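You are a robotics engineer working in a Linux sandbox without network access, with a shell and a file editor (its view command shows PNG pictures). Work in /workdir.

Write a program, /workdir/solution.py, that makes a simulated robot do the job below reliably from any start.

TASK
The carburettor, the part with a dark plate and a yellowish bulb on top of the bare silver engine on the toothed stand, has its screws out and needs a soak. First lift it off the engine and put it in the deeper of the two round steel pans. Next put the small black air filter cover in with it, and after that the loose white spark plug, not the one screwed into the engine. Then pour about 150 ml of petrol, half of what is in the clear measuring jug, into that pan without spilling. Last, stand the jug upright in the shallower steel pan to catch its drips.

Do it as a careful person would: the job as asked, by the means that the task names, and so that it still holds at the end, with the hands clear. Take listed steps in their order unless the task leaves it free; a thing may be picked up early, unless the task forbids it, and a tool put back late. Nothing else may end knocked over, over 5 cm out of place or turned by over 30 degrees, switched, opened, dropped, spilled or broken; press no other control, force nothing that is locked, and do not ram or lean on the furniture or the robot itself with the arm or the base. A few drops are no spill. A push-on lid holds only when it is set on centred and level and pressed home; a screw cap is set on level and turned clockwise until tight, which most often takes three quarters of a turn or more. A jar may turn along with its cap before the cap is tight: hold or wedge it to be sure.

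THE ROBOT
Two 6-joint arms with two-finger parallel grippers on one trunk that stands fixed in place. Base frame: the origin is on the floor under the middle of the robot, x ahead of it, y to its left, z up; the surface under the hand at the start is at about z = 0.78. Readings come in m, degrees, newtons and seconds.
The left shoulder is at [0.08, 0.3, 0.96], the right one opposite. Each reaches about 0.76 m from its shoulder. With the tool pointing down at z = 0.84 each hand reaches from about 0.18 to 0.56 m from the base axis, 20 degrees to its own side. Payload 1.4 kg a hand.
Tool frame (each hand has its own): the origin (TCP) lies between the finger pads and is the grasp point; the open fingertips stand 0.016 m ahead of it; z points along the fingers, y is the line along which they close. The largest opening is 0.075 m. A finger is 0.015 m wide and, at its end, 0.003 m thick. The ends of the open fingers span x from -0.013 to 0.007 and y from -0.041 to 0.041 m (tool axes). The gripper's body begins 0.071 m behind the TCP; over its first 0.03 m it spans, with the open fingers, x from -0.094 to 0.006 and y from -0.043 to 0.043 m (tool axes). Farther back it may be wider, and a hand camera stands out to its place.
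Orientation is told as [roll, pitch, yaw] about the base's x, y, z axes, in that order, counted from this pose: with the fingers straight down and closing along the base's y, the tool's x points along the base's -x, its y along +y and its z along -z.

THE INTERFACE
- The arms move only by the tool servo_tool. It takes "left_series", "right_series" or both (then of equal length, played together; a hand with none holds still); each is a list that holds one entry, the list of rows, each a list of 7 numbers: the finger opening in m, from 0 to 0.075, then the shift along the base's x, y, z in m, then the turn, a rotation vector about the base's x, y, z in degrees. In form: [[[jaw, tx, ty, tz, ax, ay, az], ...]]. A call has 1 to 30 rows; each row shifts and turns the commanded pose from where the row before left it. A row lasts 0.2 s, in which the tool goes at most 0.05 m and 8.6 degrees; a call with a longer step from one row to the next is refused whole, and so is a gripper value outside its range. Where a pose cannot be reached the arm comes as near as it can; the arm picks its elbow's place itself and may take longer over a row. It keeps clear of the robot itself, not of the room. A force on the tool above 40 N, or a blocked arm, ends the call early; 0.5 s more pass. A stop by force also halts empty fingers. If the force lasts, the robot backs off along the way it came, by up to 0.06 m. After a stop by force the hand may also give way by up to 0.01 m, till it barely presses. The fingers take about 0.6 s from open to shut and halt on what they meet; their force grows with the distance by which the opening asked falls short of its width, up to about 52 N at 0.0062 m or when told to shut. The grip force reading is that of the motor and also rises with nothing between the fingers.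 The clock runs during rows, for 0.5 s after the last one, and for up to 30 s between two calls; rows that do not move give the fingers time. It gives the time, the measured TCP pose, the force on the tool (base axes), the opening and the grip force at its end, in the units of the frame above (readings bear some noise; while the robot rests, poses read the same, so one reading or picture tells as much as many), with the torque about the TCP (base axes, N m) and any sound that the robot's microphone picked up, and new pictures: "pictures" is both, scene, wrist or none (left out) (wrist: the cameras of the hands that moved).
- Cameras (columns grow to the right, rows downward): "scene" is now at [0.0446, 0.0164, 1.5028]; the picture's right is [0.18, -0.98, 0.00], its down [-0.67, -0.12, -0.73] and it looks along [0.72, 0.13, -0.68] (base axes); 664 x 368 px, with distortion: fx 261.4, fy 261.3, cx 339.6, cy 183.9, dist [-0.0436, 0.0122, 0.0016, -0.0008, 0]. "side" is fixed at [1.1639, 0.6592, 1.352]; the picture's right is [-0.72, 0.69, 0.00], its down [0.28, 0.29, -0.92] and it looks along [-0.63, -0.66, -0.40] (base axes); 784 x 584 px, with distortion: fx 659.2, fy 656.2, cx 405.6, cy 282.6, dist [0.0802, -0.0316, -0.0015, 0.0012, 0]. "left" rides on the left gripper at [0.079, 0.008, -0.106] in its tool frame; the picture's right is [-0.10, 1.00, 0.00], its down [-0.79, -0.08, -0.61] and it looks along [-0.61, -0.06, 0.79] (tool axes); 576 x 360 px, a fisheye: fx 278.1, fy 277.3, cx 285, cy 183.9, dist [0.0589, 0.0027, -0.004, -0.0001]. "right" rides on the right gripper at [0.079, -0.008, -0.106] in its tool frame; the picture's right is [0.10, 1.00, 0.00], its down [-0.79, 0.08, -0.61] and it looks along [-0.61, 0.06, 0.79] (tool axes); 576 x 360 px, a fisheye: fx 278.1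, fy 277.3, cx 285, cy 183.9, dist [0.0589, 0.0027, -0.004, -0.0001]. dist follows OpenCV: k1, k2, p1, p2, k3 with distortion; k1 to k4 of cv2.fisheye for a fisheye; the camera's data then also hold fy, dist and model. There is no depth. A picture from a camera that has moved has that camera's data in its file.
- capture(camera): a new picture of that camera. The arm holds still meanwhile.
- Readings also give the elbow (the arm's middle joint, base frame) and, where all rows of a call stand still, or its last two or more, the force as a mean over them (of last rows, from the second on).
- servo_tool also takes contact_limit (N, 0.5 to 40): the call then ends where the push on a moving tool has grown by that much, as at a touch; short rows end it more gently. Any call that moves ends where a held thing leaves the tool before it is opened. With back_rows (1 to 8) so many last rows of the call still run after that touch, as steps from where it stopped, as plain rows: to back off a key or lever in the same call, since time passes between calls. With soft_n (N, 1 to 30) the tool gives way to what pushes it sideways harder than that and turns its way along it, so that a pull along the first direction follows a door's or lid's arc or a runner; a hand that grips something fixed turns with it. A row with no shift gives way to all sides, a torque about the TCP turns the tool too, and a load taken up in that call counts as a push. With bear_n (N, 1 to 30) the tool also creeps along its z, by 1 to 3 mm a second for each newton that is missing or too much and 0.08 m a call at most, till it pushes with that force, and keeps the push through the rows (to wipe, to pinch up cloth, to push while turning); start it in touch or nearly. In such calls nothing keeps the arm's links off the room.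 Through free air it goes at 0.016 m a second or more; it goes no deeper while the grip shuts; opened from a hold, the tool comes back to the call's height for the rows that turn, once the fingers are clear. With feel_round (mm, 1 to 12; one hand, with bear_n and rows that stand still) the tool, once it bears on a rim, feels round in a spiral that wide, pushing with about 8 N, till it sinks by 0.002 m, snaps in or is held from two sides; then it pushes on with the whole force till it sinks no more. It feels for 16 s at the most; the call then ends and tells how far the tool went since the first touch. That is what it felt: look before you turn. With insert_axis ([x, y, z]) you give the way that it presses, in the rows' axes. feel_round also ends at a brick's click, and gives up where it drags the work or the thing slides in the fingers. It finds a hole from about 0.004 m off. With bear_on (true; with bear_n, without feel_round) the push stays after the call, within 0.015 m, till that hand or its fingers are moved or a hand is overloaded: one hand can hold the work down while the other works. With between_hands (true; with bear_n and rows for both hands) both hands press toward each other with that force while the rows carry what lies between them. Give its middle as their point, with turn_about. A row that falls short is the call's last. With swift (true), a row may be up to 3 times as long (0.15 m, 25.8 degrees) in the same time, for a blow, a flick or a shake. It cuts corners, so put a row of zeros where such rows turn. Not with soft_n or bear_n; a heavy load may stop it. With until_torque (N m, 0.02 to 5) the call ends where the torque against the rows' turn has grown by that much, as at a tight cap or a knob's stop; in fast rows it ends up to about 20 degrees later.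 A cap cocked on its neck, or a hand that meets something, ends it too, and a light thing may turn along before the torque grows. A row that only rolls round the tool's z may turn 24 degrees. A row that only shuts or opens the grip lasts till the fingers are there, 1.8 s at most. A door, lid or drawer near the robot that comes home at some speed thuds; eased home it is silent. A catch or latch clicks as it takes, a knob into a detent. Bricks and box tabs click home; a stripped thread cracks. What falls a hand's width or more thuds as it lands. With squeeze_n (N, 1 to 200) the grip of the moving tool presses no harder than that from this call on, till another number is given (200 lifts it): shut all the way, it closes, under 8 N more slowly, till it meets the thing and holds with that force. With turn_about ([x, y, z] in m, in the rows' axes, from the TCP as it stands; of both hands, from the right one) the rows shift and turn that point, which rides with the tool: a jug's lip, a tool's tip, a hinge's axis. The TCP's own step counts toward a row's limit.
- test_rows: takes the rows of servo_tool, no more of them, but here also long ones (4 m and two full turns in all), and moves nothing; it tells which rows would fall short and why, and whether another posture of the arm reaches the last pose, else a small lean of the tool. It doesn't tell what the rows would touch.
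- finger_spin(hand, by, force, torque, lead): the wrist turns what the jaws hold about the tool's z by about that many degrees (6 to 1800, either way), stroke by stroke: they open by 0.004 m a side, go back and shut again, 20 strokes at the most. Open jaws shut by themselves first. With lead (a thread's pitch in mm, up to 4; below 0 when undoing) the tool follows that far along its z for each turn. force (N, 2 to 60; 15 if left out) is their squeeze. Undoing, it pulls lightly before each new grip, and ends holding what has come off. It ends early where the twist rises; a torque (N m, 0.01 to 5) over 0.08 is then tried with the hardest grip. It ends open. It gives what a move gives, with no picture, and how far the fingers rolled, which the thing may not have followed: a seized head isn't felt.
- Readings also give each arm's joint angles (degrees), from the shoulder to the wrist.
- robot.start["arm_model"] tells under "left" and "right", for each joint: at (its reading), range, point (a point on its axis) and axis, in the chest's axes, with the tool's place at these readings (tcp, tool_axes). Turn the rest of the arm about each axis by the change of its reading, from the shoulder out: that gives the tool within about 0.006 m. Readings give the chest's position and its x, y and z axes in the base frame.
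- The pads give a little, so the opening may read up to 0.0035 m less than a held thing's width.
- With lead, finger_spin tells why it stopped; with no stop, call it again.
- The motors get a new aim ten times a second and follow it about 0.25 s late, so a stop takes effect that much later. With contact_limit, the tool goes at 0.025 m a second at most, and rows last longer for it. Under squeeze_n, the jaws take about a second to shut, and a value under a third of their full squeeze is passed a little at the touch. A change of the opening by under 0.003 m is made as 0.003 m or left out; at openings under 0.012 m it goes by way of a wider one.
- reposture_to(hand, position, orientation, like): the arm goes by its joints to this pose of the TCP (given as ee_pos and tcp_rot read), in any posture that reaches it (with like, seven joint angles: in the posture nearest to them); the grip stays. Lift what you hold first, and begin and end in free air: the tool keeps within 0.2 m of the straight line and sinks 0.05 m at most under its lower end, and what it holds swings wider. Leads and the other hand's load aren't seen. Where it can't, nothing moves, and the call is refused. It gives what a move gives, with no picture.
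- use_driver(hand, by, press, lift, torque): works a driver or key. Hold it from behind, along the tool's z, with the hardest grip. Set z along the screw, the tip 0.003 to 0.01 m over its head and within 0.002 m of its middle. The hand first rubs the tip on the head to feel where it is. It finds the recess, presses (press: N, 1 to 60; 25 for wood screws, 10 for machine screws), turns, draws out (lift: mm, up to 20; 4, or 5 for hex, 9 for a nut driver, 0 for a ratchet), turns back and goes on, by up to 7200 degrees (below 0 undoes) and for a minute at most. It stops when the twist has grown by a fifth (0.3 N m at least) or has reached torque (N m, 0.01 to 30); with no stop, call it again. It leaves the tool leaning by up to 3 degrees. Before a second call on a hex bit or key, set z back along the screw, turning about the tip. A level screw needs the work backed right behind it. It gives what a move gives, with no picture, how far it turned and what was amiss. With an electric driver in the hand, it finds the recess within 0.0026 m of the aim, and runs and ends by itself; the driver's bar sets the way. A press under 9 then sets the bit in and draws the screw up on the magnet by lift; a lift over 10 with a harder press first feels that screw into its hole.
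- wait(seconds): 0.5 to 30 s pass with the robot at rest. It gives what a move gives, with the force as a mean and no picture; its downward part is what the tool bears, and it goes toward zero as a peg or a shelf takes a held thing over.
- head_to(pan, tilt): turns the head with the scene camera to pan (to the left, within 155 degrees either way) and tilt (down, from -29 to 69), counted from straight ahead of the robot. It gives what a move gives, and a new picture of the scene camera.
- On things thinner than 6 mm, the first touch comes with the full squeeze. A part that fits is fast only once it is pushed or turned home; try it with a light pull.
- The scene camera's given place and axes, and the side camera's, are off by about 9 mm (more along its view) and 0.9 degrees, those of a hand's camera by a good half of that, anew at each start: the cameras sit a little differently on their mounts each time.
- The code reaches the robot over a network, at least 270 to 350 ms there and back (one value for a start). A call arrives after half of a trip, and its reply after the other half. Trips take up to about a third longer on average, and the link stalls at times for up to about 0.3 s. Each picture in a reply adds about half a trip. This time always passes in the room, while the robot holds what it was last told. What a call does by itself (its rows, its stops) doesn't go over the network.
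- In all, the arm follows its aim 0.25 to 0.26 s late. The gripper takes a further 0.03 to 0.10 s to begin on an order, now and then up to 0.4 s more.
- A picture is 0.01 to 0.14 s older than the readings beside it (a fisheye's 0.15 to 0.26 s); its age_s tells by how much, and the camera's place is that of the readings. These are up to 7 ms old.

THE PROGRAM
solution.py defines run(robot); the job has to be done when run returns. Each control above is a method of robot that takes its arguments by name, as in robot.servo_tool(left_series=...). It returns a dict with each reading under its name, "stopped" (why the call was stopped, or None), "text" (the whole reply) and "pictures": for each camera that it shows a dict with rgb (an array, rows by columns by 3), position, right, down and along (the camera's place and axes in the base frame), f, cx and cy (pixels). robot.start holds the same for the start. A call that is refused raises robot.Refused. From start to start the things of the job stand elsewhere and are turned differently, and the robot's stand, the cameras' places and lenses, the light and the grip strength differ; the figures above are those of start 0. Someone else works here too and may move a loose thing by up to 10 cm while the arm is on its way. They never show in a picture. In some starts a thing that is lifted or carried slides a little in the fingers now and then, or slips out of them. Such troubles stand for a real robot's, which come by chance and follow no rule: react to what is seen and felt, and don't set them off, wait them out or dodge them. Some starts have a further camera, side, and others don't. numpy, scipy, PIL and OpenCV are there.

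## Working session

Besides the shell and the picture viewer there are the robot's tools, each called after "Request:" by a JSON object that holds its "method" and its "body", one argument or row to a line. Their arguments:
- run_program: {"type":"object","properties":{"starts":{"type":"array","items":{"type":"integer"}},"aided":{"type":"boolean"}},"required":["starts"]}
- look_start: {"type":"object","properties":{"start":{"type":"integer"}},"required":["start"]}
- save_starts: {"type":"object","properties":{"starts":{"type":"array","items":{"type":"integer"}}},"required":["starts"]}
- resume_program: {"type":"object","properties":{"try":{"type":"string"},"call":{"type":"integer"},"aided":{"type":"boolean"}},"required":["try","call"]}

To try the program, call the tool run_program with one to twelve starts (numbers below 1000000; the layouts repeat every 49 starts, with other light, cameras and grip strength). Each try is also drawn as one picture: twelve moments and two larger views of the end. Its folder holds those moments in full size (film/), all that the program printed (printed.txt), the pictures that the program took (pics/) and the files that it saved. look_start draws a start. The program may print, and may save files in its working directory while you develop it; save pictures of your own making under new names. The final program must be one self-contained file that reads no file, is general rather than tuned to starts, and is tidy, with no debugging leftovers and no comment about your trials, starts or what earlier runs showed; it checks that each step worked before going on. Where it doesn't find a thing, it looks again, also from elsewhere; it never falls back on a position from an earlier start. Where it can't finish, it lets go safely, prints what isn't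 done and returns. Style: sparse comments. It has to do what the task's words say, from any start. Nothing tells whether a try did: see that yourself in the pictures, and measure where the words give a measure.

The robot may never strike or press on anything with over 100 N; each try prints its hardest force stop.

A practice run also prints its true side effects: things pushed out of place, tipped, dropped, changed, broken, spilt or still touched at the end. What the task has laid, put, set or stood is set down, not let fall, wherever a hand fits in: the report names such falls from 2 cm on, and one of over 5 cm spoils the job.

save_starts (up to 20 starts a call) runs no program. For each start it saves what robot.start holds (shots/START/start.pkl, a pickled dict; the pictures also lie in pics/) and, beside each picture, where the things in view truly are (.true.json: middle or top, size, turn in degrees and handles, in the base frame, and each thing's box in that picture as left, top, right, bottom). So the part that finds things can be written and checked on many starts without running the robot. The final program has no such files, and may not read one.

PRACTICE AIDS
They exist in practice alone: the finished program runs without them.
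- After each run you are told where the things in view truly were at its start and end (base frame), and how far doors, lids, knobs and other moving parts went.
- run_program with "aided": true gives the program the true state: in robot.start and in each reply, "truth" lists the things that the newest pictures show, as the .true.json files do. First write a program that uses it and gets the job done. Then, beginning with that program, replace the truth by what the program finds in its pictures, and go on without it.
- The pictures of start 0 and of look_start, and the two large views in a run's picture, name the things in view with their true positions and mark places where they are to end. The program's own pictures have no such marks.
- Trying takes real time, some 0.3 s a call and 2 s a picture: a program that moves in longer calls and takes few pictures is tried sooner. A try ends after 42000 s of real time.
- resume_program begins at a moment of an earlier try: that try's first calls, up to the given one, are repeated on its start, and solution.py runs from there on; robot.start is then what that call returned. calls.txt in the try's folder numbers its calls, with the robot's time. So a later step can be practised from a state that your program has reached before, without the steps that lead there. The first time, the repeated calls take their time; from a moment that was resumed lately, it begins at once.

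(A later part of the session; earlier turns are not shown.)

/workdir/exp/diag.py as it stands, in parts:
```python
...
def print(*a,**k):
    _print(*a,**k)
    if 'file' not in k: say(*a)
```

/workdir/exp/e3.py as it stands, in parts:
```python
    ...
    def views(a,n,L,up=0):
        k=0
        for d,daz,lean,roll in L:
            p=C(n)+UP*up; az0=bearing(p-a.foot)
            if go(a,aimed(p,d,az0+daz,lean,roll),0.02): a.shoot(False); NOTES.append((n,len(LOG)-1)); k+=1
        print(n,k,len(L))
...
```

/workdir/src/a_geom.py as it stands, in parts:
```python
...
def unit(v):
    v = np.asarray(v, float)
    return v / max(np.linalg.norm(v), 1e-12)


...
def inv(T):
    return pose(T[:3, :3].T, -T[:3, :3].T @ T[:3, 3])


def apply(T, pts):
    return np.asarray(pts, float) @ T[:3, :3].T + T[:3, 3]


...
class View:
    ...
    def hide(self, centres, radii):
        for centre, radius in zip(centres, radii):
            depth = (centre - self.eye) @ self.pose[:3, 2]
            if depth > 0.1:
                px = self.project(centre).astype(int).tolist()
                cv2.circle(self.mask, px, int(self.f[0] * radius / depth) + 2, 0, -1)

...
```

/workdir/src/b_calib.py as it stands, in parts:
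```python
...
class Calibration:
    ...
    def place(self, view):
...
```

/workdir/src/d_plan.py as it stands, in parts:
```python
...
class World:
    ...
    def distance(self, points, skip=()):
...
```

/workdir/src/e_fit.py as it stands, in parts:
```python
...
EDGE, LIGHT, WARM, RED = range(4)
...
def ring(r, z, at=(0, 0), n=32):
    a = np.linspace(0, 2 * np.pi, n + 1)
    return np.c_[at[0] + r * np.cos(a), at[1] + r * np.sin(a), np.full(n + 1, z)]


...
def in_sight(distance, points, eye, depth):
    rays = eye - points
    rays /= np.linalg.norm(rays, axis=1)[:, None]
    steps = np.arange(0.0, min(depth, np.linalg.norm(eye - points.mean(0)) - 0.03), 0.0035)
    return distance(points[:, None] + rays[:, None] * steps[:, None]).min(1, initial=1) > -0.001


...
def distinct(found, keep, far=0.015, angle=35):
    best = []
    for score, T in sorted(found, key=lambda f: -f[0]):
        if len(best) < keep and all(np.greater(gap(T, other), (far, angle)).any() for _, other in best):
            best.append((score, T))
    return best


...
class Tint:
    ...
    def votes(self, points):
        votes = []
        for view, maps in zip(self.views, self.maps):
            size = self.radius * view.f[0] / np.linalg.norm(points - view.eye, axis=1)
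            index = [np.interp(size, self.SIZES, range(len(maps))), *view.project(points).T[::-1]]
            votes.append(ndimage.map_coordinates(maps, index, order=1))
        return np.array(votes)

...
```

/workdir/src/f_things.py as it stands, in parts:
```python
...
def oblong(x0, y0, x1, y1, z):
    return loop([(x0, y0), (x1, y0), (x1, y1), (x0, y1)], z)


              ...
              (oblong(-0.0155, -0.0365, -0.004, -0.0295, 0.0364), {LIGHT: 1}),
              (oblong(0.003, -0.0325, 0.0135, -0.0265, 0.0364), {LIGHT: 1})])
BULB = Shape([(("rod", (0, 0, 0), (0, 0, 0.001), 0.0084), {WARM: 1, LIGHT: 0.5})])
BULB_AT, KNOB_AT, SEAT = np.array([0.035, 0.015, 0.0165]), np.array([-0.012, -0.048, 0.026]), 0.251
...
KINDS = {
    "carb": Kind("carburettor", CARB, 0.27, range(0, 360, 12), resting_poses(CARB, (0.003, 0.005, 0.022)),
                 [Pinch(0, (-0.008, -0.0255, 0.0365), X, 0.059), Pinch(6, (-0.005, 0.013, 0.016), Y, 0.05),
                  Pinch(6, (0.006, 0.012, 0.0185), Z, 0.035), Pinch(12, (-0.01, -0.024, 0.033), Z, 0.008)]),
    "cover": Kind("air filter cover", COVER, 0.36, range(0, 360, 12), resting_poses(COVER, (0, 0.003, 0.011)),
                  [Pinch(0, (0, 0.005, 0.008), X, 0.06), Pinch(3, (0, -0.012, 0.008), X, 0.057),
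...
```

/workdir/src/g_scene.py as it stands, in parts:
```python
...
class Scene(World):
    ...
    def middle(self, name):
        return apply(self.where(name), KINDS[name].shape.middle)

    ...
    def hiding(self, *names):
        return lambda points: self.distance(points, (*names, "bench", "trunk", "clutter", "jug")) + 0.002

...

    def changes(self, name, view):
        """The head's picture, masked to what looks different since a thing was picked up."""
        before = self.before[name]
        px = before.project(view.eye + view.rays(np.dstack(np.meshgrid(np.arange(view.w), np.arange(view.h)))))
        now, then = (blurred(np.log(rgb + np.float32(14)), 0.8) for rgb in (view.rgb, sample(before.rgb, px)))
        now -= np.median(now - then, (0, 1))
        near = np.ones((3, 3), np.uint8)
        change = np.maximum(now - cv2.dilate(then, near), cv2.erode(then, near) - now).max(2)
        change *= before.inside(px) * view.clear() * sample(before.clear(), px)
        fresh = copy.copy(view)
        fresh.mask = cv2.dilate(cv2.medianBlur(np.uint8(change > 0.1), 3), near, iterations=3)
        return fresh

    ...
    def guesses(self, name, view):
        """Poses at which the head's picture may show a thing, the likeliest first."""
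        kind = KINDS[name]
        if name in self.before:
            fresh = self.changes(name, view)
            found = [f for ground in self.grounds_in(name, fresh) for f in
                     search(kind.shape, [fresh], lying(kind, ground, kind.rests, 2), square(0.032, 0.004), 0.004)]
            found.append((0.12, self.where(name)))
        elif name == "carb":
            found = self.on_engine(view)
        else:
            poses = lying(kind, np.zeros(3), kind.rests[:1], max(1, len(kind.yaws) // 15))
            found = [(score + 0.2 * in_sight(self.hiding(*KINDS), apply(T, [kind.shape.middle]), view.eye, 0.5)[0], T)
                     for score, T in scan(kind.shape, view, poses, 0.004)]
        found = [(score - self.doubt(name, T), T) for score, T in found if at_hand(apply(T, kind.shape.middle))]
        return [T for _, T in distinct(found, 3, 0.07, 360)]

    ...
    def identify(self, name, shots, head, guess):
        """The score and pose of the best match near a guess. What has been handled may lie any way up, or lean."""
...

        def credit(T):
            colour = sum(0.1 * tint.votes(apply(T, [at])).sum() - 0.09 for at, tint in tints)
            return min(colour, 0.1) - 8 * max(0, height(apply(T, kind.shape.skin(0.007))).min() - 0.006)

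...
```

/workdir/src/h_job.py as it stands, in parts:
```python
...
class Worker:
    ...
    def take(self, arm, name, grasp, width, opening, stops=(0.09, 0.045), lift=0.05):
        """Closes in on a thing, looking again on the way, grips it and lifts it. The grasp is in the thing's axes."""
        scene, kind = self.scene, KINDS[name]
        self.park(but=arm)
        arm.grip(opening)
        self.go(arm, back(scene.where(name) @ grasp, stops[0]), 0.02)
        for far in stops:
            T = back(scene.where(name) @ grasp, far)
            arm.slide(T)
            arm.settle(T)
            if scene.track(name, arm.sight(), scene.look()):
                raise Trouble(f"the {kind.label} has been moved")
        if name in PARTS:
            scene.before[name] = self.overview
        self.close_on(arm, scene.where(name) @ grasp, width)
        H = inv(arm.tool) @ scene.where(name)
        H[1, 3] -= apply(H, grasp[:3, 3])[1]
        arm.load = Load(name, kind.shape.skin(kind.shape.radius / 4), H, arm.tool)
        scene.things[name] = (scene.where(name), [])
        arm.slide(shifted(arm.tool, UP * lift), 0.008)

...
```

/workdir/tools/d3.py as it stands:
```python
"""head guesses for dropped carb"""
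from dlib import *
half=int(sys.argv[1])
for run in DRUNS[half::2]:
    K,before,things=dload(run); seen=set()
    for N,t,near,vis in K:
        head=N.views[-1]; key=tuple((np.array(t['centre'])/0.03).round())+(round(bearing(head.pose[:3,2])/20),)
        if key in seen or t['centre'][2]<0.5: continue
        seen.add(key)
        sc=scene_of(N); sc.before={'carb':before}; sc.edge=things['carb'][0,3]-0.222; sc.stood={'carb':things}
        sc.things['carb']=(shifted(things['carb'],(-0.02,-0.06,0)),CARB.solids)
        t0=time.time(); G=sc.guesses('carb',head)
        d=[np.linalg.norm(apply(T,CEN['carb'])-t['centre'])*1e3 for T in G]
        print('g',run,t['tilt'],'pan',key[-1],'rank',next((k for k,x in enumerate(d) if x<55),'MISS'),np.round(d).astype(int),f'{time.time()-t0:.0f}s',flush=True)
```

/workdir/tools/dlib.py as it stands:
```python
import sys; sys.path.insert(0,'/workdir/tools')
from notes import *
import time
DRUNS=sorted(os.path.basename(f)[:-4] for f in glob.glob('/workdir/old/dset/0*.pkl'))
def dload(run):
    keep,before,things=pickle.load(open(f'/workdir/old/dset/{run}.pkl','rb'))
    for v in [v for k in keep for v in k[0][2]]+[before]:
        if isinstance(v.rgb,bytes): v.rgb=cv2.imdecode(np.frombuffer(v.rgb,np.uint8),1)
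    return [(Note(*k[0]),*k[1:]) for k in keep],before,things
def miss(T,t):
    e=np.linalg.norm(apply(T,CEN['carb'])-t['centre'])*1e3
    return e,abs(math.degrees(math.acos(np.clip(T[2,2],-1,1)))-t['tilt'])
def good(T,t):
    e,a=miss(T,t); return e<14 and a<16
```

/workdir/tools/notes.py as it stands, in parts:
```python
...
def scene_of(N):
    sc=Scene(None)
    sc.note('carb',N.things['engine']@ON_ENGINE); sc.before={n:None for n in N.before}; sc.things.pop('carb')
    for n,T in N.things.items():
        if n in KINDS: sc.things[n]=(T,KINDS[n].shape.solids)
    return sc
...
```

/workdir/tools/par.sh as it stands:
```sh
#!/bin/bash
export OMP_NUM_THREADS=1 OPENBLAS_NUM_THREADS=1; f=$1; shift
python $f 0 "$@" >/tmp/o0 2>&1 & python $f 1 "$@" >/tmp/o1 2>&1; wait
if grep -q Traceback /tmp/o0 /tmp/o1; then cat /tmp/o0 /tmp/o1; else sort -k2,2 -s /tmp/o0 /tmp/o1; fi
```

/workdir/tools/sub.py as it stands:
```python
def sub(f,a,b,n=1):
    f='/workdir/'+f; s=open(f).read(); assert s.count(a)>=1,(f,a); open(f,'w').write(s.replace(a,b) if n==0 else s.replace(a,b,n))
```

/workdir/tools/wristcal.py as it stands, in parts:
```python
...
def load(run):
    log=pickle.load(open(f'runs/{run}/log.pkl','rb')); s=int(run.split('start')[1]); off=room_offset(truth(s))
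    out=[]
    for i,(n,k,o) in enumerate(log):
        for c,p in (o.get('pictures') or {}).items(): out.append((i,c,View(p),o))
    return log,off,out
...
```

```bash
cd /workdir && cat src/d_plan.py | sed -n 56,198p; cat > /tmp/t2.py <<'EOF'
import pickle,sys,numpy as np
np.set_printoptions(precision=3,suppress=True,linewidth=170)
log=pickle.load(open(f'/workdir/runs/034_start419/log.pkl','rb'))
for i in range(190,196):
    n,k,o=log[i]
    print(i,n,[x for x in k],o.get('left_ee_pos'),o.get('left_tcp_rot'),o.get('stopped'),[(t['name'],t['centre'],t['foot_top_z'],t['tilt']) for t in o.get('truth') or [] if t['name'] in('carburettor','steel wash tin')])
    if i==194: print(np.cumsum(np.array(k['left_series'][0])[:,1:],0))
EOF
python /tmp/t2.py
```

```text
    return far - (far / np.linalg.norm(p / solid[3], axis=-1) if np.ndim(solid[3]) else solid[3])


def resting_heights(relief, points, spots):
    """How high a thing with these points lies at each spot; spots count from the middle of the relief."""
    cells = np.round((points[:, :2] + spots[:, None, :2]) / CELL).astype(int) + len(relief) // 2
    return (relief[tuple(np.moveaxis(cells.clip(0, len(relief) - 1), -1, 0))] - points[:, 2]).max(1)


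class World:
    """What the arms must keep clear of: each entry is a pose and solids in that pose's axes."""

    def __init__(self):
        self.edge = 0.15
        self.things = {
            "bench": (np.eye(4), [("box", (0.15, -2, 0), (3, 2, BENCH))]),
            "trunk": (np.eye(4), [("box", (-0.2, -0.42, 0.7), (0.152, 0.42, 0.91)), ("drum", 0.04, (0.8, 1.6))]
                      + [("rod", np.array([0.08, y, 0.9]), (0.08, y, 0.98), 0.033) for y in (-0.3, 0.3)])}

    def distance(self, points, skip=()):
        best = np.full(points.shape[:-1], 1.0)
        for name, (T, solids) in self.things.items():
            if name not in skip:
                local = apply(inv(T), points)
                for solid in solids:
                    best = np.minimum(best, solid_distance(solid, local))
        return best

    def relief(self, centre, half, skip=()):
        """Heights of the things' tops on a square grid."""
        u = np.arange(-half, half + CELL / 2, CELL)
        points = np.dstack(np.meshgrid(u, u, indexing="ij") + (np.full((len(u),) * 2, 0.12),)) + centre
        for _ in range(40):
            points[..., 2] -= np.maximum(self.distance(points, skip), 0)
        return points[..., 2]

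    def lowered(self, T, points, spare=0.0, skip=()):
        """The pose to which a thing with these points sinks before it meets something."""
        for _ in range(12):
            T = shifted(T, UP * (spare - self.distance(apply(T, points), skip).min()))
        return T

    def clearance(self, arm, q, opening=None, skip=()):
        """Least gap for each row of joint readings; -1 where they are out of range."""
        q = np.atleast_2d(q)
        ok = arm.chain.room(q) > 0
        gaps = np.full(len(q), -1.0)
        if ok.any():
            centres, radii = arm_balls(arm, q[ok], opening)
            gaps[ok] = (self.distance(centres, skip) - radii).min(1)
        return gaps

    def stopovers(self, arm, ends, count, rng):
        """Random postures on the way between two others."""
        swings = [bearing(T[:3, 3] - arm.foot) for T in arm.chain.forward(ends)]
        share = rng.uniform(-0.15, 1.15, count)
        swing = swings[0] + share * (swings[1] - swings[0]) + rng.normal(0, 6, count)
        far, high = rng.uniform(0.16, 0.55, count), BENCH + 0.06 + 0.38 * rng.random(count) ** 1.7
        q = arm.chain.solve(np.array([pose(tool_axes(s, lean), arm.foot * (1, 1, 0) + heading(s) * r + UP * z)
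                                      for s, r, z, lean in zip(swing, far, high, rng.uniform(-10, 55, count))]))
        share = np.clip(share + rng.normal(0, 0.4, count), 0, 1)[:, None]
        q[:, 4:] = (ends[0] + share * (ends[1] - ends[0]))[:, 4:]
        near = ends[rng.integers(2, size=count // 8)] + rng.normal(0, 0.13, (count // 8, 6))
        return np.vstack([q, near])

    def route(self, arm, goal, margin=0.03):
        """Joint readings that lead the arm round the things to the goal, or None. A load is kept low."""
        ends = np.array([arm.chain.within(arm.q), goal])
        weights = np.array([0.4, 0.4, 0.35, 0.22, 0.18, 0.08])
        end_gaps = np.minimum(self.clearance(arm, ends), margin) - 0.002

        def leg(a, b):
            n = max(1, math.ceil(np.linalg.norm((b - a) * weights) / 0.015))
            return a + (b - a) * np.arange(1, n + 1)[:, None] / n

        def free(qs):
            near = np.linalg.norm((qs[:, None] - ends) * weights, axis=-1)
            return self.clearance(arm, qs) >= np.minimum((end_gaps + 0.15 * near).min(1), margin)

        if arm.chain.room(ends[1]) <= 0:
            return None
        if free(leg(*ends)).all():
            return leg(*ends)
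        rng = np.random.default_rng(0)
        for count in (1500, 3000):
            nodes = self.stopovers(arm, ends, count, rng)
            nodes = np.vstack([ends, nodes[free(nodes) & (arm.chain.room(nodes) > 4)]])
            span = np.linalg.norm((nodes[:, None] - nodes) * weights, axis=-1)
            x, _, z = arm.chain.forward(nodes)[:, :3, 3].T
            brink = np.maximum(self.edge + 0.03 + 0.6 * (z - BENCH) - x, 0)
            toll = 1 + bool(arm.load) * (150 * (z - BENCH) ** 2 + 100 * brink)
            close = span <= np.sort(span, 1)[:, min(20, len(nodes) - 1), None]
            cost = (close | close.T) * (span + 0.01) * (toll + toll[:, None])
            known = set()
            for _ in range(300):
                before = csgraph.dijkstra(cost, indices=0, return_predecessors=True)[1]
                if before[1] < 0:
                    break
                stops = [1]
                while stops[0]:
                    stops.insert(0, before[stops[0]])
                for a, b in set(zip(stops, stops[1:])) - known:
                    if free(leg(nodes[a], nodes[b])).all():
                        known.add((a, b))
                    else:
                        cost[a, b] = cost[b, a] = 0
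                if known.issuperset(zip(stops, stops[1:])):
                    path = []
                    while len(stops) > 1:
                        k = max(k for k in range(1, len(stops)) if (k <= 2 or not arm.load)
                                and free(leg(*nodes[stops][[0, k]])).all())
                        path += list(leg(*nodes[stops][[0, k]])) + [nodes[stops[k]]]
                        stops = stops[k:]
                    return np.array(path[:-1])
        return None

    def choose(self, arm, options, opening=None, touch=(), room=4, least=0.002):
        """Of (cost, poses, result), the cheapest that the arm can do. It may come right up to what it may touch."""
        best = (np.inf, None)
        if options:
            q = arm.cal.joints_for(arm.side, [poses for _, poses, _ in options])
            rooms = arm.chain.room(q).min(1)
            costs = np.array([cost for cost, _, _ in options]) + 0.5 * np.maximum(0, 20 - rooms)
            others = set(self.things) - set(touch)
            for k in np.argsort(costs):
                if costs[k] > best[0]:
                    break
                if rooms[k] > room and self.clearance(arm, q[k], opening, others).min() > -0.001:
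                    free = self.clearance(arm, q[k], opening, touch).min()
                    cost = costs[k] + 400 * max(0, least + 0.018 - free)
                    if free > least and cost < best[0]:
                        best = (cost, options[k][2])
        return best[1]


def aimed(point, far, azimuth, lean, roll=0.0):
    """The tool's pose from which its camera sees the point just past the fingertips."""
    R = tool_axes(azimuth, lean, roll)
    return pose(R, point - R @ (np.array([0.08, 0, -0.106]) + far * np.array([-0.39, 0, 0.92])))


def back(T, far):
    return T @ pose(p=(0, 0, -far))
190 servo_tool ['left_series'] [0.4513, 0.0387, 0.8095] [-15.4, -39.3, 33.1] None [('carburettor', [0.463, 0.028, 0.799], [0.78, 0.817], 180), ('steel wash tin', [0.444, -0.094, 0.809], [0.78, 0.839], 0)]
191 wait ['seconds'] [0.4514, 0.0387, 0.8095] [-15.4, -39.3, 33.1] None [('carburettor', [0.463, 0.028, 0.799], [0.78, 0.817], 180), ('steel wash tin', [0.444, -0.094, 0.809], [0.78, 0.839], 0)]
192 servo_tool ['left_series'] [0.4411, 0.045, 0.8357] [-11.5, -37.8, 30.3] None [('carburettor', [0.452, 0.035, 0.823], [0.801, 0.844], 177), ('steel wash tin', [0.444, -0.094, 0.809], [0.78, 0.839], 0)]
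193 capture ['camera'] None None None [('carburettor', [0.452, 0.035, 0.823], [0.801, 0.844], 177), ('steel wash tin', [0.444, -0.094, 0.809], [0.78, 0.839], 0)]
194 servo_tool ['left_series'] [0.4949, -0.0014, 0.9622] [-9.2, -48.0, -47.2] None [('carburettor', [0.482, -0.011, 0.944], [0.921, 0.967], 175), ('steel wash tin', [0.444, -0.13, 0.809], [0.78, 0.839], 0)]
[[  0.002  -0.009   0.012  -3.075   0.339   0.199]
 [  0.004  -0.018   0.024  -6.042   0.774   0.391]
 [  0.005  -0.027   0.036  -8.987   1.246   0.561]
 [  0.006  -0.035   0.049 -11.911   1.755   0.707]
 [  0.006  -0.043   0.062 -14.81    2.301   0.827]
 [  0.006  -0.043   0.062 -14.81    2.301   0.827]
 [  0.007  -0.044   0.065 -13.906   2.512  -5.025]
 [  0.009  -0.045   0.067 -13.062   2.379 -10.938]
 [  0.009  -0.045   0.069 -12.669   2.139 -13.917]
 [  0.01   -0.045   0.071 -12.276   1.899 -16.896]
 [  0.011  -0.045   0.072 -11.913   1.487 -19.888]
 [  0.012  -0.045   0.074 -11.549   1.075 -22.879]
 [  0.014  -0.045   0.076 -11.213   0.491 -25.875]
 [  0.015  -0.046   0.078 -10.878  -0.093 -28.871]
 [  0.017  -0.045   0.08  -10.571  -0.847 -31.863]
 [  0.018  -0.045   0.082 -10.263  -1.601 -34.854]
 [  0.02   -0.045   0.084  -9.984  -2.524 -37.833]
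 [  0.022  -0.045   0.086  -9.705  -3.447 -40.812]
 [  0.024  -0.045   0.089  -9.454  -4.535 -43.77 ]
 [  0.026  -0.045   0.091  -9.203  -5.624 -46.729]
 [  0.028  -0.045   0.094  -8.981  -6.876 -49.659]
 [  0.03   -0.044   0.096  -8.759  -8.127 -52.589]
 [  0.033  -0.044   0.099  -8.566  -9.538 -55.484]
 [  0.035  -0.044   0.101  -8.373 -10.949 -58.378]
 [  0.038  -0.044   0.104  -8.21  -12.516 -61.23 ]
 [  0.04   -0.044   0.107  -8.047 -14.083 -64.083]
 [  0.043  -0.044   0.11   -7.915 -15.801 -66.886]
 [  0.046  -0.044   0.113  -7.782 -17.519 -69.69 ]
 [  0.049  -0.043   0.116  -7.682 -19.384 -72.439]
 [  0.052  -0.043   0.12   -7.582 -21.248 -75.188]]
195 servo_tool ['left_series'] [0.4552, -0.0976, 0.9049] [-5.2, -50.2, -94.0] None [('carburettor', [0.439, -0.091, 0.887], [0.862, 0.912], 173), ('steel wash tin', [0.444, -0.13, 0.809], [0.78, 0.839], 0)]
```

```bash
cd /workdir && grep -n "def hide" -A14 src/a_geom.py; grep -n "def clear" -A4 src/a_geom.py src/b_calib.py; grep -n "def gap" -A4 src/a_geom.py; sed -n 20,32p src/d_plan.py; cat src/c_arm.py | sed -n 30,150p; grep -n "before" exp/*.py tools/fuzz.py tools/sim.py | head -20
```

```text
234:    def hide(self, centres, radii):
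235-        for centre, radius in zip(centres, radii):
236-            depth = (centre - self.eye) @ self.pose[:3, 2]
237-            if depth > 0.1:
238-                px = self.project(centre).astype(int).tolist()
239-                cv2.circle(self.mask, px, int(self.f[0] * radius / depth) + 2, 0, -1)
240-
241-    def clear(self):
242-        """Mask of the pixels that count."""
243-        return self.mask
244-
245-    def inside(self, px, margin=2):
246-        return ((px[..., 0] > margin) & (px[..., 0] < self.w - 1 - margin)
247-                & (px[..., 1] > margin) & (px[..., 1] < self.h - 1 - margin))
src/a_geom.py:241:    def clear(self):
src/a_geom.py-242-        """Mask of the pixels that count."""
src/a_geom.py-243-        return self.mask
src/a_geom.py-244-
src/a_geom.py-245-    def inside(self, px, margin=2):
--
src/b_calib.py:66:    def clear(self, grow=4):
src/b_calib.py-67-        """Mask of the pixels that the gripper, and what it holds, leave free."""
src/b_calib.py-68-        mask = self.mask.copy()
src/b_calib.py-69-        for part in [filled(part) for part in finger_outline(self.opening)] + self.hidden:
src/b_calib.py-70-            px = self.project(apply(self.tool, part))
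69:def gap(A, B):
70-    """Distance (m) and angle (degrees) between two poses."""
71-    return (float(np.linalg.norm(A[:3, 3] - B[:3, 3])),
72-            math.degrees(np.linalg.norm(rotvec(B[:3, :3] @ A[:3, :3].T))))
73-
def arm_balls(arm, q, opening=None):
    """Centres and radii of the balls of the hand, a held thing and the arm, for an array of joint readings."""
    T, points, links = arm.cal.true_frames(arm.side, q)
    balls = hand_balls(arm.jaw if opening is None else opening)
    if arm.load:
        balls = np.vstack([balls, np.c_[arm.held, np.zeros(len(arm.load.points))]])
    centres = balls[:, :3] @ np.swapaxes(T[:, :3, :3], 1, 2) + T[:, None, :3, 3]
    outward = links[3] @ (arm.chain.axes[4] * np.sign(arm.chain.axes[4] @ arm.chain.out))
    elbow, bend, wrist = points[2:5]
    rest = [wrist + 0.06 * outward, bend + 0.02 * outward] + [bend + s * (elbow - bend) for s in np.linspace(0, 1, 6)]
    radii = np.r_[balls[:, 3], 0.043, 0.043, 0.047, 0.04, 0.04, 0.04, 0.045, 0.055]
    return np.concatenate([centres, np.stack(rest, 1)], 1), radii

        return reply


class Arm:
    """Moves one hand to true poses. Rows shift the command, so the sag already taken up stays taken up."""

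    def __init__(self, rig, side):
        self.rig, self.side, self.cal = rig, side, rig.cal
        self.chain = rig.cal.chains[side]
        self.jaw = JAW
        self.load = None
        self.own = np.zeros(6)

    def reading(self, name):
        return self.rig.now[f"{self.side}_{name}"]

    @property
    def q(self):
        return np.radians(self.reading("joint angles"))[Kinematics.JOINTS]

    @property
    def width(self):
        return self.reading("width")

    @property
    def empty(self):
        return self.width < 0.0015

    @property
    def held(self):
        return apply(self.load.pose, self.load.points) if self.load else None

    @property
    def read(self):
        return pose(Rotation.from_euler("xyz", self.reading("tcp_rot"), degrees=True).as_matrix() @ DOWN_POSE,
                    self.reading("ee_pos"))

    @property
    def tool(self):
        return self.cal.tool_at(self.side, self.q, self.read) @ twist(self.own)

    @property
    def foot(self):
        return self.chain.points[0]

    def holds(self, name):
        return bool(self.load) and self.load.name == name

    def rows(self, start, stops, step, turn):
        rows = []
        for stop in stops:
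            far, angle = gap(start, stop)
            n = max(1, math.ceil(max(far / step, angle / turn)))
            move = np.r_[stop[:3, 3] - start[:3, 3], np.degrees(rotvec(stop[:3, :3] @ start[:3, :3].T))] / n
            rows += [[self.jaw] + move.tolist()] * n
            start = stop
        return rows

    def send(self, rows, **options):
        """Plays rows. Tells whether all of them were within reach."""
        for i in range(0, len(rows), 30):
            reply = self.rig.call("servo_tool", **{f"{self.side}_series": [rows[i:i + 30]]}, **options)
            if reply["stopped"]:
                raise Trouble(reply["stopped"])
            if self.load and self.empty:
                raise Trouble("it slipped out of the fingers")
            if any("out of reach" in key for key in reply):
                return False
        return True

    def play(self, path, step=0.035, turn=6.0):
        """Follows a list of joint readings."""
        return self.send(self.rows(self.read, self.chain.forward(path), step, turn))

    def follow(self, poses, step=0.012, turn=4.0):
        """Follows a list of true poses."""
        path = self.cal.joints_for(self.side, poses @ inv(twist(self.own)))
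        if np.isnan(path).any():
            raise Trouble("out of reach")
        return self.play(path, step, turn)

    def slide(self, T, step=0.012):
        return self.follow(line(self.tool, T), step)

    def settle(self, T, budget=0.025):
        """Works off what sag and friction leave. The budget (m) keeps a blocked arm from being wound up."""
        for _ in range(4):
            here, read = self.tool, self.read
            far, angle = gap(here, T)
            if far < 0.0015 and angle < 0.6 or budget < 0.001:
                break
            gain = min(0.9, budget / (far + 1e-6))
            budget -= gain * far
            self.send(self.rows(read, [blend(here, T, gain) @ inv(here) @ read], 0.01, 3.0))

    def arrive(self, T, step):
        """Goes the last bit to a pose at which the hand may touch something. Gives how far short it stays."""
        self.slide(T, step)
        self.settle(T, np.clip(1.4 * gap(self.tool, T)[0] - 0.001, 0.003, 0.018))
        return gap(self.tool, T)[0]

    def grip(self, opening):
        self.jaw = float(np.clip(opening, 0.0, JAW))
        self.load = None
        self.send([[self.jaw] + [0.0] * 6] * 2)

    def shoot(self):
        picture = self.rig.call("capture", camera=self.side)["pictures"][self.side]
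        shot = self.cal.place(Shot(picture, self.side, self.q, self.read, self.width))
        if self.load:
            shot.hidden = [self.held]
        return shot

    def sight(self):
        """A picture, from which the hand also learns how far it is off in this posture."""
        shot = self.shoot()
        self.cal.link(shot, 0.002, 0.016)
        if self.cal.refine(shot, give=4.0) >= 30:
            self.own = shot.own
        shot.own = self.own
        return self.cal.place(shot)
exp/diag.py:29:    NOTES.append(('identify',n,[bare(v) for v in views+[head]],guess,pre,list(sc.before),out)); say('identify',n,len(views),f'{out[0]:.2f}',err(n,out[1]),'guess',err(n,guess),f'{t:.0f}s')
exp/diag.py:32:    NOTES.append(('track',n,[bare(shot),bare(head)],None,pre,list(sc.before),(out,sc.where(n)))); say('track',n,out,'was',err(n,pre[n]),'now',err(n,sc.where(n)),f'{t:.0f}s')
```

```bash
cd /workdir && cat > /tmp/e.py <<'EOF'
import sys; sys.path.insert(0,'/workdir/tools')
from sub import sub
sub('src/f_things.py','''              (oblong(0.003, -0.0325, 0.0135, -0.0265, 0.0364), {LIGHT: 1})])
''','''              (oblong(0.003, -0.0325, 0.0135, -0.0265, 0.0364), {LIGHT: 1}),
              (ring(0.0046, 0, (0.006, 0.0153))[::-1], {LIGHT: -2.5}),
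              *((ring(0.0024, 0, at)[::-1], {LIGHT: -1.5}) for at in ((0.0153, 0.0275), (-0.003, 0.0033))),
              (oblong(-0.0355, -0.031, -0.025, -0.0105, 0.0286)[::-1], {EDGE: 0.3, LIGHT: -0.3}),
              (oblong(-0.012, -0.04, -0.005, -0.014, 0.028)[::-1], {LIGHT: -0.4}),
              (np.roll(oblong(0.002, 0.001, 0.029, 0.024, -0.0135), 1, 1)[::-1], {EDGE: 0.5, LIGHT: 0.4})])
''')
sub('src/g_scene.py','''        def credit(T):
            colour = sum(0.1 * tint.votes(apply(T, [at])).sum() - 0.09 for at, tint in tints)
''','''        def showing(T, at, tint):
            """The share of the pictures that have a free line of sight to a tinted spot."""
            def blocked(points):
                return np.minimum(self.hiding(name)(points), kind.shape.distance(apply(inv(T), points)))
            spot = apply(T, [at])
            return np.mean([in_sight(blocked, spot + 0.014 * unit(view.eye - spot[0]), view.eye, 0.2)
                            for view in tint.views])

        def credit(T):
            colour = sum(0.1 * tint.votes(apply(T, [at])).sum() - 0.03 - 0.06 * showing(T, at, tint)
                         for at, tint in tints)
''')
sub('src/g_scene.py','''    def changes(self, name, view):
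''','''    def remember(self, name, view):
        """Keeps a picture of the bench, less a thing that is about to leave its place."""
        self.before[name] = copy.deepcopy(view)
        self.before[name].hide([self.middle(name)], [KINDS[name].shape.radius])

    def changes(self, name, view):
''')
sub('src/g_scene.py','distinct(found, 3, 0.07, 360)','distinct(found, 8, 0.07, 360)')
sub('src/h_job.py','            scene.before[name] = self.overview\n','            scene.remember(name, self.overview)\n')
EOF
cat tools/sub.py; python /tmp/e.py; sed -i "s/sc.before={'carb':before}; sc.edge/sc.things['carb']=(things['carb'],CARB.solids); sc.remember('carb',before); sc.edge/" tools/d3.py; time tools/par.sh tools/d3.py > /tmp/g_new.txt; cat /tmp/g_new.txt
```

```text
def sub(f,a,b,n=1):
    f='/workdir/'+f; s=open(f).read(); assert s.count(a)>=1,(f,a); open(f,'w').write(s.replace(a,b) if n==0 else s.replace(a,b,n))
g 018_start19 180 pan 0 rank MISS [428 614 149 713 468 386 516 837] 29s
g 018_start19 180 pan 1 rank MISS [300 391 287 352 188 318 338 386] 29s
g 018_start19 180 pan 2 rank MISS [201 386 169 415 407 305 385 338] 27s
g 018_start19 180 pan 3 rank MISS [386 420 407 539 630 674 835 617] 30s
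g 018_start20 0 pan 1 rank 4 [104 119 145 343  44 379  98 427] 20s
g 018_start20 0 pan 2 rank MISS [61] 0s
g 018_start20 0 pan 3 rank MISS [ 61 314 418 387 449] 17s
g 018_start24 0 pan 3 rank MISS [325 389 257 339 338 439] 21s
g 018_start26 28 pan 0 rank MISS [507 266 394 367 594 379 270 240] 30s
g 018_start26 28 pan 1 rank MISS [278 378 536 343 307 311 410 400] 31s
g 018_start28 37 pan 1 rank 0 [ 32 129 122  80] 7s
g 019_start20 0 pan 0 rank MISS [62] 0s
g 019_start26 0 pan 0 rank 5 [318 124  70  74 364  27 263 254] 18s
g 020_start50 0 pan 0 rank 5 [193 269  65 385 473  12  89 424] 17s
g 020_start50 0 pan 1 rank MISS [271 183 152  92  91 371 272  72] 29s
g 020_start50 0 pan -1 rank MISS [370 329 150 173 186  89  64 145] 30s
g 020_start52 180 pan 0 rank 0 [  3 540 607 533 353  54 223 196] 21s
g 020_start53 180 pan 0 rank 4 [ 75  55 315 479  37 610 583] 18s
g 020_start56 33 pan 0 rank 3 [360 365 521   6  57] 10s
g 020_start57 180 pan 0 rank 0 [ 46 335 342 339 379 260 238 282] 29s
g 020_start57 180 pan 0 rank MISS [412 483  85 347 540 341  86 101] 30s
g 020_start60 163 pan 0 rank 0 [ 29 348 618  42] 16s
g 020_start60 164 pan 0 rank 0 [ 29  45 336 603] 14s
g 020_start73 0 pan 0 rank 0 [  5 519 347  64  50  64 672  99] 21s
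g 023_start116 0 pan 0 rank 0 [  3 164 176 318 430  68  49  48] 26s
g 023_start127 28 pan 0 rank 0 [  9  85 300  55 341 308 447 521] 23s
g 024_start228 0 pan 0 rank MISS [417 233 263 229 323 308  76 501] 29s
g 025_start269 0 pan 0 rank 0 [  6 486 170 316 497  75  60 610] 31s
g 025_start269 0 pan 1 rank 0 [  7 320 251 142 201 409 340 276] 32s
g 025_start269 19 pan 0 rank 0 [ 40  86 487  64 377  82  77 667] 31s
g 034_start409 180 pan 0 rank 0 [  8 304 239  54  70] 13s
g 034_start411 105 pan 0 rank 0 [ 43 119  96  52 136 124 179 154] 28s
g 034_start411 105 pan -1 rank 0 [ 43 249 110 366 381 430 371 290] 29s
g 034_start411 105 pan 1 rank 4 [278 316 380 124  51 155 282 315] 28s
g 034_start412 55 pan 0 rank 0 [  3  50 299 431] 15s
g 034_start413 180 pan 0 rank 1 [157  46 238 213 256 264 106  57] 29s
g 034_start415 0 pan 0 rank 0 [  1 238 316  45 513  47 340 265] 30s
g 034_start416 180 pan 0 rank 2 [424 116  30 329  38 598  65 606] 18s
g 034_start416 180 pan 1 rank 7 [317 312 285 255 398 168 399  24] 31s
g 034_start416 180 pan -1 rank 7 [259 307 392 371 447 290 166  32] 30s
g 034_start417 180 pan 0 rank 0 [  6 146 229 143 310 212 167  82] 31s
g 034_start418 180 pan 0 rank 0 [  6  62 829 518 727 487 409 741] 18s
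g 034_start419 180 pan 0 rank 0 [  6 178 195  93  89 192 276 233] 27s
g 034_start419 180 pan 0 rank MISS [291 411 433 295 320  58  92 363] 31s
real	9m34.345s
user	16m54.907s
sys	0m0.537s
```

```bash
cd /workdir && cat > tools/d5.py <<'EOF'
"""identify for dropped carb"""
from dlib import *
half=int(sys.argv[1]); res=[]
for run in [r for r in DRUNS[::-1] if not r.startswith('018_start19')][half::2]:
    K,before,things=dload(run); cnt={}
    for j,(N,t,near,vis) in enumerate(K):
        key=(near,vis>=2); cnt[key]=cnt.get(key,0)+1
        if cnt[key]>(4 if near and run[:3]=='034' else 2): continue
        sc=scene_of(N); t0=time.time()
        s,T=sc.identify('carb',N.views[:-1],N.views[-1],N.T); res.append((run,j,s,T))
        print('i',run,j,'tilt',t['tilt'],'near' if near else 'far ',vis,f'old {N.out[0]:5.2f}','ok ' if good(N.out[1],t) else 'BAD',f'new {s:5.2f}','ok ' if good(T,t) else 'BAD',np.round(miss(T,t)).astype(int),f'{time.time()-t0:.0f}s',flush=True)
pickle.dump(res,open(f'/tmp/d5_{half}.pkl','wb'))
EOF
tools/par.sh tools/d5.py > /tmp/i_new.txt; cat /tmp/i_new.txt
```

```text
Still running in the background as job /tmp/bash_jobs.1000/5b66b2cce4b5 (pid 10457).
```

```bash
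cut -c3- /tmp/i_new.txt | sed 's/_start/\//; s/ tilt / /'
```

```text
018/20 0 0 near 2 old  0.20 BAD new  0.40 ok  [5 1] 14s
018/20 1 0 far  2 old  0.20 BAD new  0.40 ok  [5 2] 14s
018/20 2 0 far  1 old  0.18 BAD new -0.18 BAD [138  42] 13s
018/20 3 0 far  1 old  0.20 BAD new -0.23 BAD [150  17] 14s
018/20 4 0 far  2 old  0.17 BAD new  0.27 BAD [639 138] 13s
018/24 0 0 near 2 old  0.31 ok  new  0.38 ok  [2 0] 31s
018/26 0 28 far  2 old  0.17 BAD new  0.04 BAD [305  61] 13s
018/26 1 28 far  1 old  0.17 BAD new  0.13 BAD [363  14] 13s
018/26 2 28 far  1 old  0.19 BAD new  0.09 BAD [440  79] 14s
018/26 4 28 far  2 old  0.20 BAD new  0.06 BAD [363  75] 11s
018/28 0 37 near 2 old  0.19 BAD new  0.42 ok  [8 6] 15s
018/28 1 37 near 2 old  0.16 BAD new  0.42 ok  [6 6] 15s
018/28 3 37 far  2 old  0.19 BAD new  0.44 ok  [7 6] 15s
018/28 5 36 far  0 old  0.20 BAD new  0.07 BAD [131  20] 14s
019/19 0 180 far  1 old  0.05 BAD new  0.07 BAD [2304   27] 22s
019/19 1 180 far  1 old  0.04 BAD new  0.10 BAD [2309   46] 20s
019/20 0 0 near 3 old  0.40 ok  new  0.39 ok  [2 0] 22s
019/26 0 0 far  3 old  0.35 BAD new  0.41 ok  [3 1] 22s
019/26 1 0 near 3 old  0.43 ok  new  0.42 ok  [4 1] 22s
020/50 0 0 far  0 old  0.05 BAD new  0.02 BAD [283 180] 20s
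020/50 1 0 far  0 old  0.02 BAD new  0.08 BAD [246 153] 19s
020/50 2 0 far  3 old  0.05 BAD new  0.02 BAD [645 175] 20s
020/50 4 0 far  3 old -0.02 BAD new  0.03 BAD [611  73] 20s
020/50 7 0 near 3 old  0.15 BAD new  0.10 BAD [32 74] 16s
020/52 0 180 near 3 old  0.27 ok  new  0.33 ok  [5 0] 17s
020/53 0 180 far  3 old  0.35 ok  new  0.45 ok  [6 3] 42s
020/53 1 180 near 3 old  0.34 ok  new  0.44 ok  [5 3] 39s
020/56 0 33 near 3 old  0.21 BAD new  0.20 BAD [21  1] 18s
020/56 1 33 near 3 old  0.18 BAD new  0.21 BAD [20  2] 18s
020/56 2 33 far  0 old  0.06 BAD new  0.11 BAD [792  38] 11s
020/56 3 33 far  1 old -0.02 BAD new  0.04 BAD [948 146] 20s
020/57 0 180 far  2 old  0.49 ok  new  0.53 ok  [5 3] 39s
020/57 1 180 near 3 old  0.31 ok  new  0.41 ok  [3 1] 18s
020/57 2 180 near 2 old  0.15 ok  new  0.28 ok  [3 3] 31s
020/60 0 163 far  2 old  0.12 BAD new  0.06 BAD [381 132] 22s
020/60 1 163 far  0 old  0.11 BAD new -0.01 BAD [664   0] 6s
020/60 2 163 far  1 old  0.08 BAD new -0.00 BAD [418 113] 21s
020/60 3 163 far  2 old  0.02 BAD new  0.07 BAD [196 158] 12s
020/60 5 163 near 3 old  0.23 ok  new  0.41 ok  [3 0] 18s
020/60 6 164 near 3 old  0.21 BAD new  0.40 ok  [4 1] 18s
020/73 0 0 near 3 old  0.37 ok  new  0.38 ok  [2 0] 19s
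023/116 0 0 near 3 old  0.27 ok  new  0.27 ok  [3 1] 39s
023/116 1 0 near 3 old  0.26 ok  new  0.26 ok  [3 1] 38s
023/116 2 0 far  3 old  0.00 BAD new  0.05 BAD [116  25] 41s
023/116 3 0 far  0 old  0.05 BAD new  0.04 BAD [501  74] 12s
023/116 6 0 far  3 old -0.02 BAD new  0.06 BAD [118  21] 42s
023/116 7 0 far  0 old  0.15 BAD new  0.16 BAD [828 149] 12s
023/119 0 69 far  0 old  0.07 BAD new  0.07 BAD [1034   68] 22s
023/119 1 69 far  0 old -0.02 BAD new -0.03 BAD [1054   89] 22s
023/127 0 28 near 3 old  0.45 ok  new  0.45 ok  [5 1] 46s
024/228 0 0 near 2 old  0.16 ok  new  0.17 BAD [14  9] 36s
025/249 0 0 far  0 old  0.06 BAD new  0.12 BAD [2378   51] 22s
025/249 1 0 far  0 old  0.05 BAD new  0.12 BAD [2378   49] 22s
025/269 0 0 near 1 old  0.21 ok  new  0.23 ok  [5 0] 12s
025/269 1 0 near 1 old  0.21 ok  new  0.24 ok  [5 0] 11s
025/269 2 0 far  2 old  0.02 BAD new  0.09 BAD [354  28] 20s
025/269 3 0 far  3 old  0.06 BAD new  0.09 BAD [199 103] 20s
025/269 5 0 far  0 old  0.01 BAD new  0.05 BAD [710 103] 19s
025/269 6 0 far  1 old -0.03 BAD new  0.02 BAD [649 145] 21s
025/269 11 19 near 3 old  0.36 ok  new  0.37 ok  [9 4] 46s
034/409 0 180 far  0 old -0.00 BAD new -0.00 BAD [303 131] 23s
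034/409 1 180 far  0 old  0.02 BAD new  0.00 BAD [293 114] 23s
034/409 3 180 near 3 old  0.20 ok  new  0.38 ok  [6 0] 19s
034/410 0 180 far  0 old  0.06 BAD new  0.10 BAD [1715  165] 21s
034/410 1 180 far  0 old  0.06 BAD new  0.11 BAD [1715  171] 22s
034/411 0 105 far  3 old -0.03 BAD new  0.07 BAD [117  84] 43s
034/411 1 105 far  3 old -0.02 BAD new  0.05 BAD [105  86] 46s
034/411 4 105 far  1 old  0.03 BAD new  0.02 BAD [73  6] 13s
034/411 5 105 near 3 old  0.12 ok  new  0.19 ok  [6 1] 38s
034/411 6 105 far  0 old  0.05 BAD new  0.03 BAD [524   0] 11s
034/411 8 105 near 3 old  0.13 ok  new  0.20 ok  [5 1] 40s
034/411 9 108 near 3 old  0.11 ok  new  0.19 ok  [3 1] 45s
034/411 10 108 near 3 old  0.13 ok  new  0.20 ok  [3 0] 45s
034/412 0 55 near 3 old  0.33 ok  new  0.33 ok  [3 1] 44s
034/413 0 180 near 3 old  0.37 ok  new  0.44 ok  [3 2] 18s
034/415 0 0 near 3 old  0.40 ok  new  0.39 ok  [2 0] 19s
034/416 0 180 far  0 old  0.06 BAD new  0.27 ok  [11  3] 21s
034/416 1 180 far  2 old  0.23 BAD new  0.30 BAD [17  4] 19s
034/416 2 180 near 3 old  0.10 ok  new  0.22 ok  [2 0] 21s
034/416 3 180 far  3 old  0.02 BAD new  0.09 BAD [ 64 135] 39s
034/416 4 180 far  1 old -0.00 BAD new -0.00 BAD [ 34 154] 11s
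034/416 7 180 near 3 old  0.10 ok  new  0.21 ok  [3 0] 17s
034/416 9 180 near 3 old  0.08 ok  new  0.19 ok  [2 0] 19s
034/416 10 180 near 3 old  0.08 ok  new  0.19 ok  [3 0] 19s
034/417 0 180 far  3 old  0.14 BAD new  0.08 BAD [ 87 109] 41s
034/417 1 180 far  3 old  0.31 ok  new  0.43 ok  [5 1] 18s
034/418 0 180 near 3 old  0.38 ok  new  0.46 ok  [7 1] 19s
034/419 0 180 far  3 old  0.09 BAD new  0.08 BAD [54 79] 40s
034/419 1 180 far  3 old  0.08 BAD new  0.13 BAD [60 77] 38s
034/419 2 180 near 3 old  0.22 ok  new  0.33 ok  [5 4] 36s
034/419 4 180 near 2 old  0.21 ok  new  0.34 ok  [2 5] 28s
```

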